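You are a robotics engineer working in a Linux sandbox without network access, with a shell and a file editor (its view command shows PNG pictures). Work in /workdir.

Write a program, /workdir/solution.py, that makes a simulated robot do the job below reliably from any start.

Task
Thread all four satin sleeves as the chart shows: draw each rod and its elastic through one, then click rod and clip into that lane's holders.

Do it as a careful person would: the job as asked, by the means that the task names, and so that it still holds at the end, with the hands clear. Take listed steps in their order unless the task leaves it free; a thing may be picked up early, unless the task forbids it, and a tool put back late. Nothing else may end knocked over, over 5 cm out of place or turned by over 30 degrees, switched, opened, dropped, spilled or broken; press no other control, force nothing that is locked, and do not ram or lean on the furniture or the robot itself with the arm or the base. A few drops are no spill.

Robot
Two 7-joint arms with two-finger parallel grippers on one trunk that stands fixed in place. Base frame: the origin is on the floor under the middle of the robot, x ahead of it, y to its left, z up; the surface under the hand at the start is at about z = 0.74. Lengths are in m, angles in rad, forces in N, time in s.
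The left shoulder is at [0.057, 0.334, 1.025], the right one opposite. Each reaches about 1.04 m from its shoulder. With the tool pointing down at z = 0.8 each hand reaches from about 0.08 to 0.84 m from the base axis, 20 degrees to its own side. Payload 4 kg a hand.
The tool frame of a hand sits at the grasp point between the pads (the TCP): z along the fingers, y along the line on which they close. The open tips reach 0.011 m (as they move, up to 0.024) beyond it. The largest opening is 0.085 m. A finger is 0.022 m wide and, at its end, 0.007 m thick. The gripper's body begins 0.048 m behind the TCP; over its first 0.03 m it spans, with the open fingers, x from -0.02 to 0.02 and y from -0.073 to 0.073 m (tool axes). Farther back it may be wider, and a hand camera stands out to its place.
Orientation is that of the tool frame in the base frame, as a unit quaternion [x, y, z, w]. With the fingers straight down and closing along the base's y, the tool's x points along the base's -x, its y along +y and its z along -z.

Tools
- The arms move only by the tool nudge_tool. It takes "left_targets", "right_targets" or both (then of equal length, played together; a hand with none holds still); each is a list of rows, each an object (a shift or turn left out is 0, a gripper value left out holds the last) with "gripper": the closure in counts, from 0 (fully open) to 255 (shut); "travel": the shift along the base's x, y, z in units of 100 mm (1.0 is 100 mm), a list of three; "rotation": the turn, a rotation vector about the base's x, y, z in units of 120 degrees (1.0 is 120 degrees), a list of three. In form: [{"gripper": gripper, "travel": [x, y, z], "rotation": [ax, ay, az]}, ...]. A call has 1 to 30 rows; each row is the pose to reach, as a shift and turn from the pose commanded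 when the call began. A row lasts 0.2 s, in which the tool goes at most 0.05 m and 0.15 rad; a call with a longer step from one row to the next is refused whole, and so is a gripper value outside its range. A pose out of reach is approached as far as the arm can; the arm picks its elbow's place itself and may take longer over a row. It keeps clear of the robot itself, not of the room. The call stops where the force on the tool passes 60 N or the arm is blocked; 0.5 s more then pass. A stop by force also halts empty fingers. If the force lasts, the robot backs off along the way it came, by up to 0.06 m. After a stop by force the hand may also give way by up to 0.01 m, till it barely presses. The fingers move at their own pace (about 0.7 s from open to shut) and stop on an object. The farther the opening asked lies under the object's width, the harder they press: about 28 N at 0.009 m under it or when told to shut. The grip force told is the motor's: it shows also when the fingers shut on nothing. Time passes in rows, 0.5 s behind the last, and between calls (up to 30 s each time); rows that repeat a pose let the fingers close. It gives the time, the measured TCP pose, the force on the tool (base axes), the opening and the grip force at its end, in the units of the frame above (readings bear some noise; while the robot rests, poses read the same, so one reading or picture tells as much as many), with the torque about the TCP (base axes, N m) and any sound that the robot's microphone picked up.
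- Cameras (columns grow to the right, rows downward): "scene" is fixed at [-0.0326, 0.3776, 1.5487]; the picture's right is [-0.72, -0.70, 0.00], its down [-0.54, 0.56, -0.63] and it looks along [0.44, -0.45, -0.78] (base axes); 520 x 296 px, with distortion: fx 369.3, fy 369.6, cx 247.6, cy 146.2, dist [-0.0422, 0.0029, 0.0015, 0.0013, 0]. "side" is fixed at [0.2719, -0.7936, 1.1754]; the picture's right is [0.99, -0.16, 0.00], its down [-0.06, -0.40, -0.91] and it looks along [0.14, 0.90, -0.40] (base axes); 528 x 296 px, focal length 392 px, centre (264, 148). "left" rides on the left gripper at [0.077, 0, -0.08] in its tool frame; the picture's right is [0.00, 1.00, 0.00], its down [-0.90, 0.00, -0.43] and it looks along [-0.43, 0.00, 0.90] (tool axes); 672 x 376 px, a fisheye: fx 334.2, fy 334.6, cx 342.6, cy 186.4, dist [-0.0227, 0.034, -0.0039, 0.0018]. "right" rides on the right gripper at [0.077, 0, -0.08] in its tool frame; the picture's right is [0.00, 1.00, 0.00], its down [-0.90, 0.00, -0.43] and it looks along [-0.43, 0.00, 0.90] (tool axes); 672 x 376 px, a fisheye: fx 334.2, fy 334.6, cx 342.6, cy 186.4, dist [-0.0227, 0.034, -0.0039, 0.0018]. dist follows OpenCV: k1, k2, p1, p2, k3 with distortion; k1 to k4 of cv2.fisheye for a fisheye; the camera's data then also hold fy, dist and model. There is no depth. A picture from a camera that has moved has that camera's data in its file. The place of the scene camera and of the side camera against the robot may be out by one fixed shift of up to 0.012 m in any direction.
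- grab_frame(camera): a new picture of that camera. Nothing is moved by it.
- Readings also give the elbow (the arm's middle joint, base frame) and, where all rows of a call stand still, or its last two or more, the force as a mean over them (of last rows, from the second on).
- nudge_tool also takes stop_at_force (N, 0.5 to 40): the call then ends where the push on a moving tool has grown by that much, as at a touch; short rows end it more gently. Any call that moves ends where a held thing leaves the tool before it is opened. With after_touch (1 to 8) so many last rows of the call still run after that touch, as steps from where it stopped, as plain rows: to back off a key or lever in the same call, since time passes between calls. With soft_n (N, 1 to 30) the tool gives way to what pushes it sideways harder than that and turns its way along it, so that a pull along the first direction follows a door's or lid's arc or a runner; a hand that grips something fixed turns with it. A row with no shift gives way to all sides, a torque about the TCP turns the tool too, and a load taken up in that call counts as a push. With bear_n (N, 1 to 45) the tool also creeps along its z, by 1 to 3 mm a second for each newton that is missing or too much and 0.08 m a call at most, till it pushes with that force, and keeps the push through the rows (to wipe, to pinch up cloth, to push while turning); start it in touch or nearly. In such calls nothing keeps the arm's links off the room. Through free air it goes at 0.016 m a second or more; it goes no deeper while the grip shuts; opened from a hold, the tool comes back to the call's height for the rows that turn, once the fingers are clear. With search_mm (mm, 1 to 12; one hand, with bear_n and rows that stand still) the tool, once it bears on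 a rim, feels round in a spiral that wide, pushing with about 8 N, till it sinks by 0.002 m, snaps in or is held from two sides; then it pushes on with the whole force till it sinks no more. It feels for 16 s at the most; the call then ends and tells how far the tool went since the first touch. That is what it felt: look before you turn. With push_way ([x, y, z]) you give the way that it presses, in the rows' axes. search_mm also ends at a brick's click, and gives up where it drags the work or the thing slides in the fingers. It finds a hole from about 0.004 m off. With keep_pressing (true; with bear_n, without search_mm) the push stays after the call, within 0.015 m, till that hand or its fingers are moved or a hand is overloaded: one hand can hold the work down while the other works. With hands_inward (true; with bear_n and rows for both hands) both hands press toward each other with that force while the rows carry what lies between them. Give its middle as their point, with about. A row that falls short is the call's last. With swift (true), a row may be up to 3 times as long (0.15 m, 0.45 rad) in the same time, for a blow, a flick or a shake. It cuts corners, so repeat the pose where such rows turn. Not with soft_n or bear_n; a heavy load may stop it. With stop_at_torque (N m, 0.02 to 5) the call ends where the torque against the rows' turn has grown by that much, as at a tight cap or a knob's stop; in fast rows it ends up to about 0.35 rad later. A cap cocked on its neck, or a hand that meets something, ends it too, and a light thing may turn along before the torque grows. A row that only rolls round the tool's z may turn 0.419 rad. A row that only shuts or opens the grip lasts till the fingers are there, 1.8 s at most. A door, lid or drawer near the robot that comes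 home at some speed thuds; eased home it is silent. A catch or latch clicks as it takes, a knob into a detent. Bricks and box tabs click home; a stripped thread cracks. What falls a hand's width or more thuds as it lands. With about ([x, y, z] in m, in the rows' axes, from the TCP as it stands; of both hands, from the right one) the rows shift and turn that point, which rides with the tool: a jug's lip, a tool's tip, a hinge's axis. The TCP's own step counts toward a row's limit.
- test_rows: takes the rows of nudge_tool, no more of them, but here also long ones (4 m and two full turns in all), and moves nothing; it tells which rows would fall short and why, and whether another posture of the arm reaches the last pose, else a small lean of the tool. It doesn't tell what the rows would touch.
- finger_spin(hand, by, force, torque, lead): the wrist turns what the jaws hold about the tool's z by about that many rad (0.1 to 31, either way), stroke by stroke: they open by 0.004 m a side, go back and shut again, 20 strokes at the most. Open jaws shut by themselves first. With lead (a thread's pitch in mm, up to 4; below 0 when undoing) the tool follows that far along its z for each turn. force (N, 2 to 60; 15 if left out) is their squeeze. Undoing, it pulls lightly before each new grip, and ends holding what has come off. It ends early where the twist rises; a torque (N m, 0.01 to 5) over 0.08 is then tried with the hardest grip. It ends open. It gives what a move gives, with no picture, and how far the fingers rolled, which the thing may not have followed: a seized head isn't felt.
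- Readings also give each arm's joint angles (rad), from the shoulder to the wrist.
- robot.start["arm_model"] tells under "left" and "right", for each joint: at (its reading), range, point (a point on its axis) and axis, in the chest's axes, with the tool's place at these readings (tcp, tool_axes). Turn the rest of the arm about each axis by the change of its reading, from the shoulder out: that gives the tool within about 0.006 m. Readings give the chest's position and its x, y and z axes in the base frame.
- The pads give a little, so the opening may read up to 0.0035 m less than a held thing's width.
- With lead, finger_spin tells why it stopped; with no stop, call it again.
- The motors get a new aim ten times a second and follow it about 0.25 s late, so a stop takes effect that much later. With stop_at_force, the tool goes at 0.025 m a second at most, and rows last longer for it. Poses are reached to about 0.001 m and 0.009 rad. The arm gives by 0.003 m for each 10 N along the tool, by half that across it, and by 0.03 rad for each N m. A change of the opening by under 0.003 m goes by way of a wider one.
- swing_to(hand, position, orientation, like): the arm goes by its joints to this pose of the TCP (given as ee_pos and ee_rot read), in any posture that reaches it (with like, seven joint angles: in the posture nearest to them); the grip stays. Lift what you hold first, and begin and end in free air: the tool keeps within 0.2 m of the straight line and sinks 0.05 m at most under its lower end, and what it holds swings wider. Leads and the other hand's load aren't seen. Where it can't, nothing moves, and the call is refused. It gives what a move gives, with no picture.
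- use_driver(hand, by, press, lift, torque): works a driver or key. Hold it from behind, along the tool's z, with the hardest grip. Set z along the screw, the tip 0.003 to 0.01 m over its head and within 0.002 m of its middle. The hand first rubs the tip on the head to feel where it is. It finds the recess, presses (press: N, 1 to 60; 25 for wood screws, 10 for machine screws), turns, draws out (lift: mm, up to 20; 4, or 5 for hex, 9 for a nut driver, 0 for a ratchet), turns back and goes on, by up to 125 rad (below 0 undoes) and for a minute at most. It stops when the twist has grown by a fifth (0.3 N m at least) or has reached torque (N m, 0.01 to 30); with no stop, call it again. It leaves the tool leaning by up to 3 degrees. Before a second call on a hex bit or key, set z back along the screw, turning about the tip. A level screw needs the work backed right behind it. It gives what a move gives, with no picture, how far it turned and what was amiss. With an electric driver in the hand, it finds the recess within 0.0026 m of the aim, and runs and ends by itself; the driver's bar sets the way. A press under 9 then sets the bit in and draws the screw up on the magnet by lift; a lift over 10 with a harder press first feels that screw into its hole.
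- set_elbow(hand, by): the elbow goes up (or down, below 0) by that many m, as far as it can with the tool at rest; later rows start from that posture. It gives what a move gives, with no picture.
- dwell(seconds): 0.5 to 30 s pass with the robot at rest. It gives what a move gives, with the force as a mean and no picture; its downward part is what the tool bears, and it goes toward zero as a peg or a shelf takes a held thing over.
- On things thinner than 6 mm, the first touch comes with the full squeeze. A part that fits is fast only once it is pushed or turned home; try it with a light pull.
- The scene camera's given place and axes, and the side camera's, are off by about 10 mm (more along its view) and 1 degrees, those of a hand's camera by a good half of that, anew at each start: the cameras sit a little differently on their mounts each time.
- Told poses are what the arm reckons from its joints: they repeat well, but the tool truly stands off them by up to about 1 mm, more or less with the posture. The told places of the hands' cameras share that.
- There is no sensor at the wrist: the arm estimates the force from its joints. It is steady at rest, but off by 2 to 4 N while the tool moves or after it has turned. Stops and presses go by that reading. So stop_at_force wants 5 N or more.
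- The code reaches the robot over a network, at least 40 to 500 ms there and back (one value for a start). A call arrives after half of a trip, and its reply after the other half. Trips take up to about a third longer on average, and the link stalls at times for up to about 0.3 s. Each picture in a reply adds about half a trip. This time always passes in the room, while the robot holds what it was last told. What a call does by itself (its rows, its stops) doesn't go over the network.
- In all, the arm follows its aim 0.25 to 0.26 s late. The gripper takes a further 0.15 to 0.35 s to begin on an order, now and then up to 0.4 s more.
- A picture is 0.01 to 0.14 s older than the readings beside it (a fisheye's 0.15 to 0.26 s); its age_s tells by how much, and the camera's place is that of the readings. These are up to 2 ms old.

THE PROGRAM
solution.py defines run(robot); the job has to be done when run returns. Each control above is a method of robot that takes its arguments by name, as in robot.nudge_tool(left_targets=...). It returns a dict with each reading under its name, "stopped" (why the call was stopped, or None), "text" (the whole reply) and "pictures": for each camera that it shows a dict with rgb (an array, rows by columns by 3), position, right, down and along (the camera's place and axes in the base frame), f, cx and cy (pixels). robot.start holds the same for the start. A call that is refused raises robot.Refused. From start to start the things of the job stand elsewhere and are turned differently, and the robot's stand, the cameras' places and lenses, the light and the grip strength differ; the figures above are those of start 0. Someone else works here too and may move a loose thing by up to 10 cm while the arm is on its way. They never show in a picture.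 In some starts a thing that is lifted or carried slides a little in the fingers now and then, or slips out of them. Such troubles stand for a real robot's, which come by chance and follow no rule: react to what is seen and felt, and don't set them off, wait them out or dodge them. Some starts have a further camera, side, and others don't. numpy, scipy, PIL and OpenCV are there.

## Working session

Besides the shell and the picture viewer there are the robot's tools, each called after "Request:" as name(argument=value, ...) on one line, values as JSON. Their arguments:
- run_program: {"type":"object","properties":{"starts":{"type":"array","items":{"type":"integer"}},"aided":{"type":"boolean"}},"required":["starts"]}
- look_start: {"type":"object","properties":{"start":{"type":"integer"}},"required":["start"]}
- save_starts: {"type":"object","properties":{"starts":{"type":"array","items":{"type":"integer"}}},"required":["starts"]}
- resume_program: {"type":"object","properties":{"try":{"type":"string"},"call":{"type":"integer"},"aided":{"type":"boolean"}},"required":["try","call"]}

Start 0 reads:
time_s: 0.0
left_ee_pos: [0.4407, 0.3179, 1.064]
left_ee_rot: [0.0, 1.0, 0.001, 0.001]
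left_ft_force: [0.0, 0.0, 0.0]
left_ft_torque: [0.0, 0.0, 0.0]
left_width: 0.0853
left_grasp_force: 0.1
left_joint angles: [-0.677, 0.288, -0.929, 1.585, 0.236, 1.384, 2.866]
left_elbow: [0.1438, 0.4081, 1.4301]
right_ee_pos: [0.4549, -0.0688, 1.0443]
right_ee_rot: [-0.001, 1.0, 0.001, 0.001]
right_ft_force: [0.0, 0.0, 0.0]
right_ft_torque: [0.0, 0.0, 0.0]
right_width: 0.0853
right_grasp_force: 0.1
right_joint angles: [0.393, 0.421, -0.295, 1.349, 0.12, 1.388, 2.456]
right_elbow: [0.219, -0.2701, 1.4102]
chest position: [-0.0, 0.0, 1.0248]
chest axes: [[1.0, 0.0, 0.0], [0.0, 1.0, 0.0], [0.0, 0.0, 1.0]]
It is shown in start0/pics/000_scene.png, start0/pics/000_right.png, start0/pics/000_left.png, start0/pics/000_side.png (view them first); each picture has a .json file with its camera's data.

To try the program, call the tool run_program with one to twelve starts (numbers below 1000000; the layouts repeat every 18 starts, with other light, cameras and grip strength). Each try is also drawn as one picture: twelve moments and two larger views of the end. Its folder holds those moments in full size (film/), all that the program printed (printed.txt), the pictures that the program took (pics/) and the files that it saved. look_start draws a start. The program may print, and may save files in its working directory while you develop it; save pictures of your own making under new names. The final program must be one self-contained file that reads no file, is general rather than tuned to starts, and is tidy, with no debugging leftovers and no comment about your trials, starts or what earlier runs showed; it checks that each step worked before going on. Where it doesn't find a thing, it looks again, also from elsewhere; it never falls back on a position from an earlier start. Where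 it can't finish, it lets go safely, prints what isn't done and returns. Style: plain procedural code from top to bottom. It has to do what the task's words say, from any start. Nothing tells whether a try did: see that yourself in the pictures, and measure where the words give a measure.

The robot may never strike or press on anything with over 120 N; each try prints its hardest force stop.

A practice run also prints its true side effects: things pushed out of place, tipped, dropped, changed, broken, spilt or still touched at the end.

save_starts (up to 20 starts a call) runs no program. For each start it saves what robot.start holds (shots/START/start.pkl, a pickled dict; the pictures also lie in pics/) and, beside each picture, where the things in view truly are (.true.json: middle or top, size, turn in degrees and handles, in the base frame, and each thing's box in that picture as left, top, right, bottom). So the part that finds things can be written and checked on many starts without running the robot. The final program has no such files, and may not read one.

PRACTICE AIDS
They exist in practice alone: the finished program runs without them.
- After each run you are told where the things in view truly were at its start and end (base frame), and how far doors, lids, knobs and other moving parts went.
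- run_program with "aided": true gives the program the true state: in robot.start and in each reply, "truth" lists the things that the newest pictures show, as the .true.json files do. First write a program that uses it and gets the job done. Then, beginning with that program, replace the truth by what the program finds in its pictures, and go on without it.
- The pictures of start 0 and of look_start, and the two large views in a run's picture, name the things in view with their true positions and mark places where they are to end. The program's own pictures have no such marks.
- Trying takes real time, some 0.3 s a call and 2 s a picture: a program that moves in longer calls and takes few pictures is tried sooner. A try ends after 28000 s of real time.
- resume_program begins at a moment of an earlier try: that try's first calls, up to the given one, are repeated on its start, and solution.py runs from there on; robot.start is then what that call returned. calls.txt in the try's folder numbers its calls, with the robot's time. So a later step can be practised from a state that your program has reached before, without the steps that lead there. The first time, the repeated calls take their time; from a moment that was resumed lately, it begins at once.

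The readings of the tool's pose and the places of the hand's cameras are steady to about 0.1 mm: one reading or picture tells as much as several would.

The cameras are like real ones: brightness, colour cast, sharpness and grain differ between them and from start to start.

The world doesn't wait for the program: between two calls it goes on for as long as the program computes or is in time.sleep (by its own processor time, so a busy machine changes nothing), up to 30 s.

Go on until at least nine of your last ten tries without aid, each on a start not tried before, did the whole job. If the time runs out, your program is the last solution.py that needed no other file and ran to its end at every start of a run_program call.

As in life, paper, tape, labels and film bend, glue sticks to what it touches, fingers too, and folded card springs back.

```bash
cd /workdir; ls -laR . | head -50; for f in start0/pics/*.json; do echo $f; cat $f; echo; done; nproc; free -g
```

```text
.:
total 16
drwxr-xr-x  4 agent agent 4096 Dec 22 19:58 .
drwxr-xr-x 22 root  root  4096 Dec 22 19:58 ..
drwxr-xr-x  2 agent agent 4096 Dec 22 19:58 pics
drwxr-xr-x  3 agent agent 4096 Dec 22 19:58 start0

./pics:
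total 8
drwxr-xr-x 2 agent agent 4096 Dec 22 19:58 .
drwxr-xr-x 4 agent agent 4096 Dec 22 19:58 ..

./start0:
total 12
drwxr-xr-x 3 agent agent 4096 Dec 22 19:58 .
drwxr-xr-x 4 agent agent 4096 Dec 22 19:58 ..
drwxr-xr-x 2 agent agent 4096 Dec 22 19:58 pics

./start0/pics:
total 1312
drwxr-xr-x 2 agent agent   4096 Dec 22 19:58 .
drwxr-xr-x 3 agent agent   4096 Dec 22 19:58 ..
-rw-r--r-- 1 agent agent    270 Jan  1  1970 000_left.json
-rw-r--r-- 1 agent agent 403021 Jan  1  1970 000_left.png
-rw-r--r-- 1 agent agent    267 Jan  1  1970 000_right.json
-rw-r--r-- 1 agent agent 379754 Jan  1  1970 000_right.png
-rw-r--r-- 1 agent agent    277 Jan  1  1970 000_scene.json
-rw-r--r-- 1 agent agent 258486 Jan  1  1970 000_scene.png
-rw-r--r-- 1 agent agent    198 Jan  1  1970 000_side.json
-rw-r--r-- 1 agent agent 268035 Jan  1  1970 000_side.png
start0/pics/000_left.json
{"position": [0.3627, 0.3188, 1.1442], "right": [-0.001, 1.0, 0.0023], "down": [0.9019, -0.0001, 0.4318], "along": [0.4318, 0.0025, -0.9019], "f": 334.2, "cx": 342.6, "cy": 186.4, "fy": 334.6, "dist": [-0.0227, 0.034, -0.0039, 0.0018], "model": "fisheye", "age_s": 0.19}
start0/pics/000_right.json
{"position": [0.3776, -0.069, 1.1243], "right": [-0.001, 1.0, 0.0019], "down": [0.9023, 0.0, 0.4311], "along": [0.4311, 0.0021, -0.9023], "f": 334.2, "cx": 342.6, "cy": 186.4, "fy": 334.6, "dist": [-0.0227, 0.034, -0.0039, 0.0018], "model": "fisheye", "age_s": 0.165}
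start0/pics/000_scene.json
{"position": [-0.0326, 0.3776, 1.5487], "right": [-0.7181, -0.696, 0.0], "down": [-0.5404, 0.5575, -0.6302], "along": [0.4386, -0.4525, -0.7764], "f": 369.3, "cx": 247.6, "cy": 146.2, "fy": 369.6, "dist": [-0.0422, 0.0029, 0.0015, 0.0013, 0], "model": "radial", "age_s": 0.082}
start0/pics/000_side.json
{"position": [0.2719, -0.7936, 1.1754], "right": [0.9874, -0.1584, 0.0], "down": [-0.064, -0.3992, -0.9146], "along": [0.1449, 0.9031, -0.4043], "f": 391.8, "cx": 264.0, "cy": 148.0, "age_s": 0.095}
2
               total        used        free      shared  buff/cache   available
Mem:               3           0           3           0           0           3
Swap:              0           0           0
```

View /workdir/start0/pics/000_scene.png

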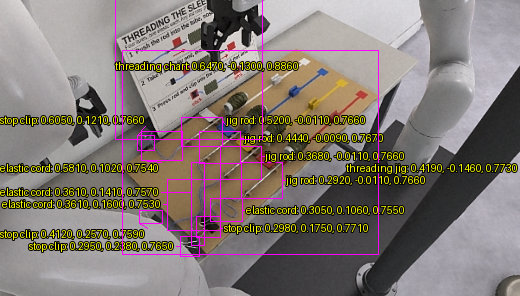

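View /workdir/start0/pics/000_right.png

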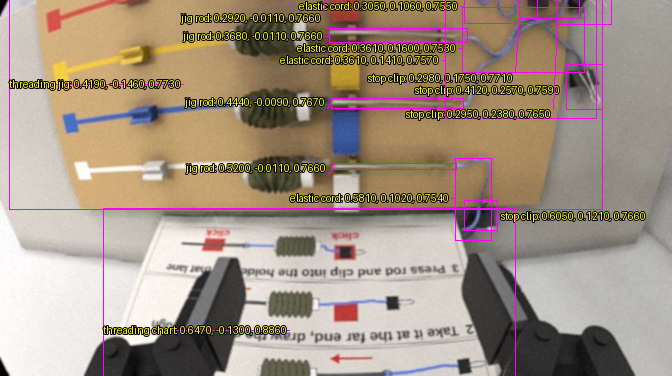

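View /workdir/start0/pics/000_left.png

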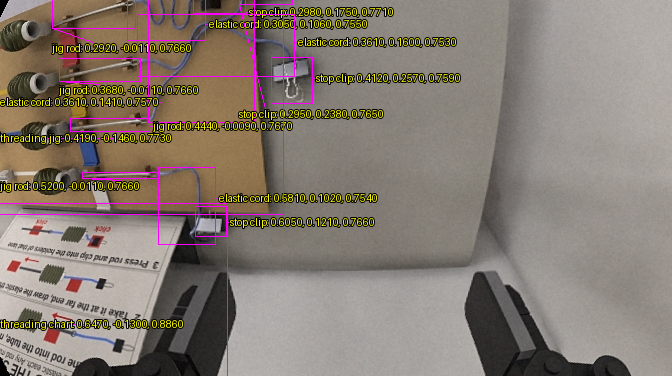

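View /workdir/start0/pics/000_side.png

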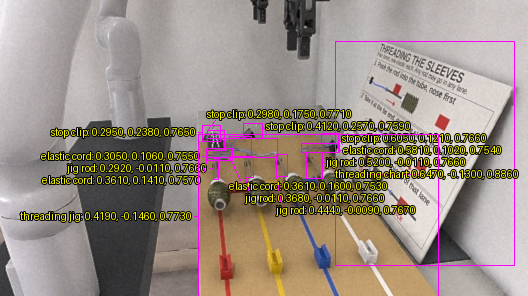

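Request:
save_starts(starts=[0,1,2,3,4,5,6,7,8,9,10,11,12,13,14,15,16,17])

```text
shots/0: start.pkl, pics/000_scene.true.json, pics/000_right.true.json, pics/000_left.true.json, pics/000_side.true.json
shots/1: start.pkl, pics/000_scene.true.json, pics/000_right.true.json, pics/000_left.true.json, pics/000_side.true.json
shots/2: start.pkl, pics/000_scene.true.json, pics/000_right.true.json, pics/000_left.true.json, pics/000_side.true.json
shots/3: start.pkl, pics/000_scene.true.json, pics/000_right.true.json, pics/000_left.true.json, pics/000_side.true.json
shots/4: start.pkl, pics/000_scene.true.json, pics/000_right.true.json, pics/000_left.true.json, pics/000_side.true.json
shots/5: start.pkl, pics/000_scene.true.json, pics/000_right.true.json, pics/000_left.true.json, pics/000_side.true.json
shots/6: start.pkl, pics/000_scene.true.json, pics/000_right.true.json, pics/000_left.true.json, pics/000_side.true.json
shots/7: start.pkl, pics/000_scene.true.json, pics/000_right.true.json, pics/000_left.true.json, pics/000_side.true.json
shots/8: start.pkl, pics/000_scene.true.json, pics/000_right.true.json, pics/000_left.true.json, pics/000_side.true.json
shots/9: start.pkl, pics/000_scene.true.json, pics/000_right.true.json, pics/000_left.true.json, pics/000_side.true.json
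shots/10: start.pkl, pics/000_scene.true.json, pics/000_right.true.json, pics/000_left.true.json, pics/000_side.true.json
shots/11: start.pkl, pics/000_scene.true.json, pics/000_right.true.json, pics/000_left.true.json, pics/000_side.true.json
shots/12: start.pkl, pics/000_scene.true.json, pics/000_right.true.json, pics/000_left.true.json, pics/000_side.true.json
shots/13: start.pkl, pics/000_scene.true.json, pics/000_right.true.json, pics/000_left.true.json, pics/000_side.true.json
shots/14: start.pkl, pics/000_scene.true.json, pics/000_right.true.json, pics/000_left.true.json, pics/000_side.true.json
shots/15: start.pkl, pics/000_scene.true.json, pics/000_right.true.json, pics/000_left.true.json, pics/000_side.true.json
shots/16: start.pkl, pics/000_scene.true.json, pics/000_right.true.json, pics/000_left.true.json, pics/000_side.true.json
shots/17: start.pkl, pics/000_scene.true.json, pics/000_right.true.json, pics/000_left.true.json, pics/000_side.true.json
```

```bash
cd /workdir; ls -la shots/0 shots/0/pics; cat shots/0/pics/000_scene.true.json; python3 -c "
import pickle
d=pickle.load(open('shots/0/start.pkl','rb'))
for k,v in d.items():
    if k=='pictures':
        for c,p in v.items(): print(c,{a:(b if a!='rgb' else b.shape) for a,b in p.items()})
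    else: print(k,v)
"; python3 -c "import cv2,scipy,numpy,sys;print(cv2.__version__,scipy.__version__,numpy.__version__,sys.version)"; pip list 2>/dev/null
```

```text
shots/0:
total 2408
drwxr-xr-x  3 agent agent    4096 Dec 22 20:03 .
drwxr-xr-x 20 agent agent    4096 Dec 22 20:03 ..
drwxr-xr-x  2 agent agent    4096 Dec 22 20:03 pics
-rw-r--r--  1 agent agent 2451993 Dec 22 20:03 start.pkl

shots/0/pics:
total 1304
drwxr-xr-x 2 agent agent   4096 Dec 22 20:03 .
drwxr-xr-x 3 agent agent   4096 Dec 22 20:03 ..
-rw-r--r-- 1 agent agent    270 Jan  1  1970 000_left.json
-rw-r--r-- 1 agent agent 398749 Jan  1  1970 000_left.png
-rw-r--r-- 1 agent agent   2551 Jan  1  1970 000_left.true.json
-rw-r--r-- 1 agent agent    267 Jan  1  1970 000_right.json
-rw-r--r-- 1 agent agent 372824 Jan  1  1970 000_right.png
-rw-r--r-- 1 agent agent   2554 Jan  1  1970 000_right.true.json
-rw-r--r-- 1 agent agent    277 Jan  1  1970 000_scene.json
-rw-r--r-- 1 agent agent 248028 Jan  1  1970 000_scene.png
-rw-r--r-- 1 agent agent   2564 Jan  1  1970 000_scene.true.json
-rw-r--r-- 1 agent agent    198 Jan  1  1970 000_side.json
-rw-r--r-- 1 agent agent 264468 Jan  1  1970 000_side.png
-rw-r--r-- 1 agent agent   2565 Jan  1  1970 000_side.true.json
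{"time_s": 0.0, "things": [{"name": "elastic cord", "centre": [0.305, 0.106, 0.755], "corners": [[0.272, 0.104, 0.754], [0.292, 0.065, 0.766], [0.336, 0.121, 0.754], [0.298, 0.15, 0.755]], "top_z": 0.767, "box": [210, 198, 242, 221]}, {"name": "stop clip", "centre": [0.298, 0.175, 0.771], "size": [0.049, 0.041, 0.039], "yaw": -90.0, "tilt": 0, "foot_top_z": [0.752, 0.791], "box": [196, 216, 220, 237]}, {"name": "jig rod", "centre": [0.292, -0.011, 0.766], "size": [0.15, 0.006, 0.005], "yaw": -90.0, "tilt": 0, "foot_top_z": [0.764, 0.769], "box": [241, 162, 282, 198]}, {"name": "elastic cord", "centre": [0.361, 0.16, 0.753], "corners": [[0.368, 0.065, 0.766], [0.368, 0.065, 0.766], [0.388, 0.253, 0.743], [0.374, 0.249, 0.742]], "top_z": 0.767, "box": [167, 179, 220, 230]}, {"name": "stop clip", "centre": [0.412, 0.257, 0.759], "size": [0.049, 0.041, 0.039], "yaw": -169.0, "tilt": 0, "foot_top_z": [0.74, 0.779], "box": [139, 210, 162, 223]}, {"name": "jig rod", "centre": [0.368, -0.011, 0.766], "size": [0.15, 0.006, 0.005], "yaw": -90.0, "tilt": 0, "foot_top_z": [0.764, 0.769], "box": [220, 146, 261, 179]}, {"name": "elastic cord", "centre": [0.361, 0.141, 0.757], "corners": [[0.277, 0.21, 0.757], [0.445, 0.066, 0.766], [0.445, 0.066, 0.766], [0.28, 0.214, 0.755]], "top_z": 0.767, "box": [191, 162, 204, 245]}, {"name": "stop clip", "centre": [0.295, 0.238, 0.765], "size": [0.049, 0.041, 0.039], "yaw": -129.0, "tilt": 18, "foot_top_z": [0.737, 0.793], "box": [180, 236, 199, 256]}, {"name": "jig rod", "centre": [0.444, -0.009, 0.767], "size": [0.15, 0.006, 0.005], "yaw": -90.0, "tilt": 1, "foot_top_z": [0.764, 0.769], "box": [199, 131, 240, 163]}, {"name": "elastic cord", "centre": [0.581, 0.102, 0.754], "corners": [[0.519, 0.111, 0.754], [0.52, 0.065, 0.766], [0.644, 0.09,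 0.743], [0.637, 0.116, 0.742]], "top_z": 0.767, "box": [141, 131, 182, 160]}, {"name": "stop clip", "centre": [0.605, 0.121, 0.766], "size": [0.049, 0.041, 0.039], "yaw": -1.0, "tilt": 18, "foot_top_z": [0.74, 0.792], "box": [137, 135, 154, 150]}, {"name": "jig rod", "centre": [0.52, -0.011, 0.766], "size": [0.15, 0.006, 0.005], "yaw": -90.0, "tilt": 0, "foot_top_z": [0.764, 0.769], "box": [181, 117, 222, 146]}, {"name": "threading jig", "centre": [0.419, -0.146, 0.773], "size": [0.72, 0.335, 0.067], "yaw": -90.0, "tilt": 0, "foot_top_z": [0.74, 0.807], "box": [122, 50, 378, 254]}, {"name": "threading chart", "centre": [0.647, -0.13, 0.886], "size": [0.42, 0.093, 0.291], "yaw": -90.0, "tilt": 0, "foot_top_z": [0.74, 1.031], "box": [115, -6, 262, 139]}]}stopped None
text time_s: 0.0
left_ee_pos: [0.4407, 0.3179, 1.064]
left_ee_rot: [0.0, 1.0, 0.001, 0.001]
left_ft_force: [0.0, 0.0, 0.0]
left_ft_torque: [0.0, 0.0, 0.0]
left_width: 0.0853
left_grasp_force: 0.1
left_joint angles: [-0.677, 0.288, -0.929, 1.585, 0.236, 1.384, 2.866]
left_elbow: [0.1438, 0.4081, 1.4301]
right_ee_pos: [0.4549, -0.0688, 1.0443]
right_ee_rot: [-0.001, 1.0, 0.001, 0.001]
right_ft_force: [0.0, 0.0, 0.0]
right_ft_torque: [0.0, 0.0, 0.0]
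right_width: 0.0853
right_grasp_force: 0.1
right_joint angles: [0.393, 0.421, -0.295, 1.349, 0.12, 1.388, 2.456]
right_elbow: [0.219, -0.2701, 1.4102]
chest position: [-0.0, 0.0, 1.0248]
chest axes: [[1.0, 0.0, 0.0], [0.0, 1.0, 0.0], [0.0, 0.0, 1.0]]
time_s 0.0
left_ee_pos [0.4407, 0.3179, 1.064]
left_ee_rot [0.0, 1.0, 0.001, 0.001]
left_ft_force [0.0, 0.0, 0.0]
left_ft_torque [0.0, 0.0, 0.0]
left_width 0.0853
left_grasp_force 0.1
left_joint angles [-0.677, 0.288, -0.929, 1.585, 0.236, 1.384, 2.866]
left_elbow [0.1438, 0.4081, 1.4301]
right_ee_pos [0.4549, -0.0688, 1.0443]
right_ee_rot [-0.001, 1.0, 0.001, 0.001]
right_ft_force [0.0, 0.0, 0.0]
right_ft_torque [0.0, 0.0, 0.0]
right_width 0.0853
right_grasp_force 0.1
right_joint angles [0.393, 0.421, -0.295, 1.349, 0.12, 1.388, 2.456]
right_elbow [0.219, -0.2701, 1.4102]
chest position [-0.0, 0.0, 1.0248]
chest axes [[1.0, 0.0, 0.0], [0.0, 1.0, 0.0], [0.0, 0.0, 1.0]]
scene {'position': array([-0.0326,  0.3776,  1.5487]), 'right': array([-0.7181, -0.696 ,  0.    ]), 'down': array([-0.5404,  0.5575, -0.6302]), 'along': array([ 0.4386, -0.4525, -0.7764]), 'f': 369.3, 'cx': 247.6, 'cy': 146.2, 'fy': 369.6, 'dist': array([-0.0422,  0.0029,  0.0015,  0.0013,  0.    ]), 'model': 'radial', 'age_s': 0.082, 'rgb': (296, 520, 3)}
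right {'position': array([ 0.3776, -0.069 ,  1.1243]), 'right': array([-0.001 ,  1.    ,  0.0019]), 'down': array([0.9023, 0.    , 0.4311]), 'along': array([ 0.4311,  0.0021, -0.9023]), 'f': 334.2, 'cx': 342.6, 'cy': 186.4, 'fy': 334.6, 'dist': array([-0.0227,  0.034 , -0.0039,  0.0018]), 'model': 'fisheye', 'age_s': 0.165, 'rgb': (376, 672, 3)}
left {'position': array([0.3627, 0.3188, 1.1442]), 'right': array([-0.001 ,  1.    ,  0.0023]), 'down': array([ 9.019e-01, -1.000e-04,  4.318e-01]), 'along': array([ 0.4318,  0.0025, -0.9019]), 'f': 334.2, 'cx': 342.6, 'cy': 186.4, 'fy': 334.6, 'dist': array([-0.0227,  0.034 , -0.0039,  0.0018]), 'model': 'fisheye', 'age_s': 0.19, 'rgb': (376, 672, 3)}
side {'position': array([ 0.2719, -0.7936,  1.1754]), 'right': array([ 0.9874, -0.1584,  0.    ]), 'down': array([-0.064 , -0.3992, -0.9146]), 'along': array([ 0.1449,  0.9031, -0.4043]), 'f': 391.8, 'cx': 264.0, 'cy': 148.0, 'age_s': 0.095, 'rgb': (296, 528, 3)}
arm_model {'left': {'at': [-0.67684, 0.28798, -0.92869, 1.58493, 0.23562, 1.38474, 2.86496], 'range': [[-3.05433, 3.05433], [-2.19911, 2.19911], [-3.05433, 3.05433], [0.03491, 2.53073], [-3.05433, 3.05433], [-2.04204, 2.04204], [-3.05433, 3.05433]], 'point': [[0.06, 0.33, -0.1284], [0.0566, 0.3342, 0.0], [0.0992, 0.3766, 0.2017], [0.1444, 0.408, 0.4049], [0.3401, 0.3462, 0.368], [0.4403, 0.3177, 0.3486], [0.4406, 0.3178, 0.1811]], 'axis': [[0.0, 0.0, -1.0], [-0.6263, 0.7796, 0.0], [0.2215, 0.1779, 0.9588], [0.2236, 0.9478, -0.2275], [0.9459, -0.2673, -0.1837], [0.2723, 0.9622, 0.002], [0.0018, 0.0016, -1.0]], 'slides': [False, False, False, False, False, False, False], 'tcp': [0.4408, 0.3181, 0.0391], 'tool_axes': [[-1.0, -0.0009, -0.0018], [-0.0009, 1.0, 0.0016], [0.0018, 0.0016, -1.0]]}, 'right': {'at': [0.39305, 0.42062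, -0.29566, 1.34862, 0.12078, 1.38806, 2.45638], 'range': [[-3.05433, 3.05433], [-2.19911, 2.19911], [-3.05433, 3.05433], [0.03491, 2.53073], [-3.05433, 3.05433], [-2.04204, 2.04204], [-3.05433, 3.05433]], 'point': [[0.06, -0.33, -0.1284], [0.0621, -0.335, 0.0], [0.1439, -0.308, 0.192], [0.2193, -0.2701, 0.3848], [0.374, -0.1352, 0.3481], [0.4545, -0.069, 0.329], [0.4546, -0.0687, 0.1616]], 'axis': [[0.0, 0.0, 1.0], [-0.383, 0.9237, 0.0], [-0.3772, -0.1564, -0.9128], [-0.6121, 0.7818, 0.1189], [-0.7611, -0.6232, 0.1799], [-0.6335, 0.7738, 0.0004], [-0.0011, -0.0014, 1.0]], 'slides': [False, False, False, False, False, False, False], 'tcp': [0.4548, -0.0685, 0.0195], 'tool_axes': [[-1.0, -0.0009, -0.0011], [-0.0009, 1.0, 0.0014], [0.0011, 0.0014, -1.0]]}}
4.12.0 1.16.1 2.3.5 3.13.15 (main, Aug  5 2026, 12:25:43) [GCC 15.3.0]
```

```bash
cd /workdir; mkdir -p v; python3 -c "
import cv2
for c in ['scene','right','left','side']:
    im=cv2.imread(f'shots/0/pics/000_{c}.png')
    cv2.imwrite(f'v/s0_{c}.png',cv2.resize(im,None,fx=2.5,fy=2.5,interpolation=cv2.INTER_CUBIC))
"
```

```text
(no output)
```

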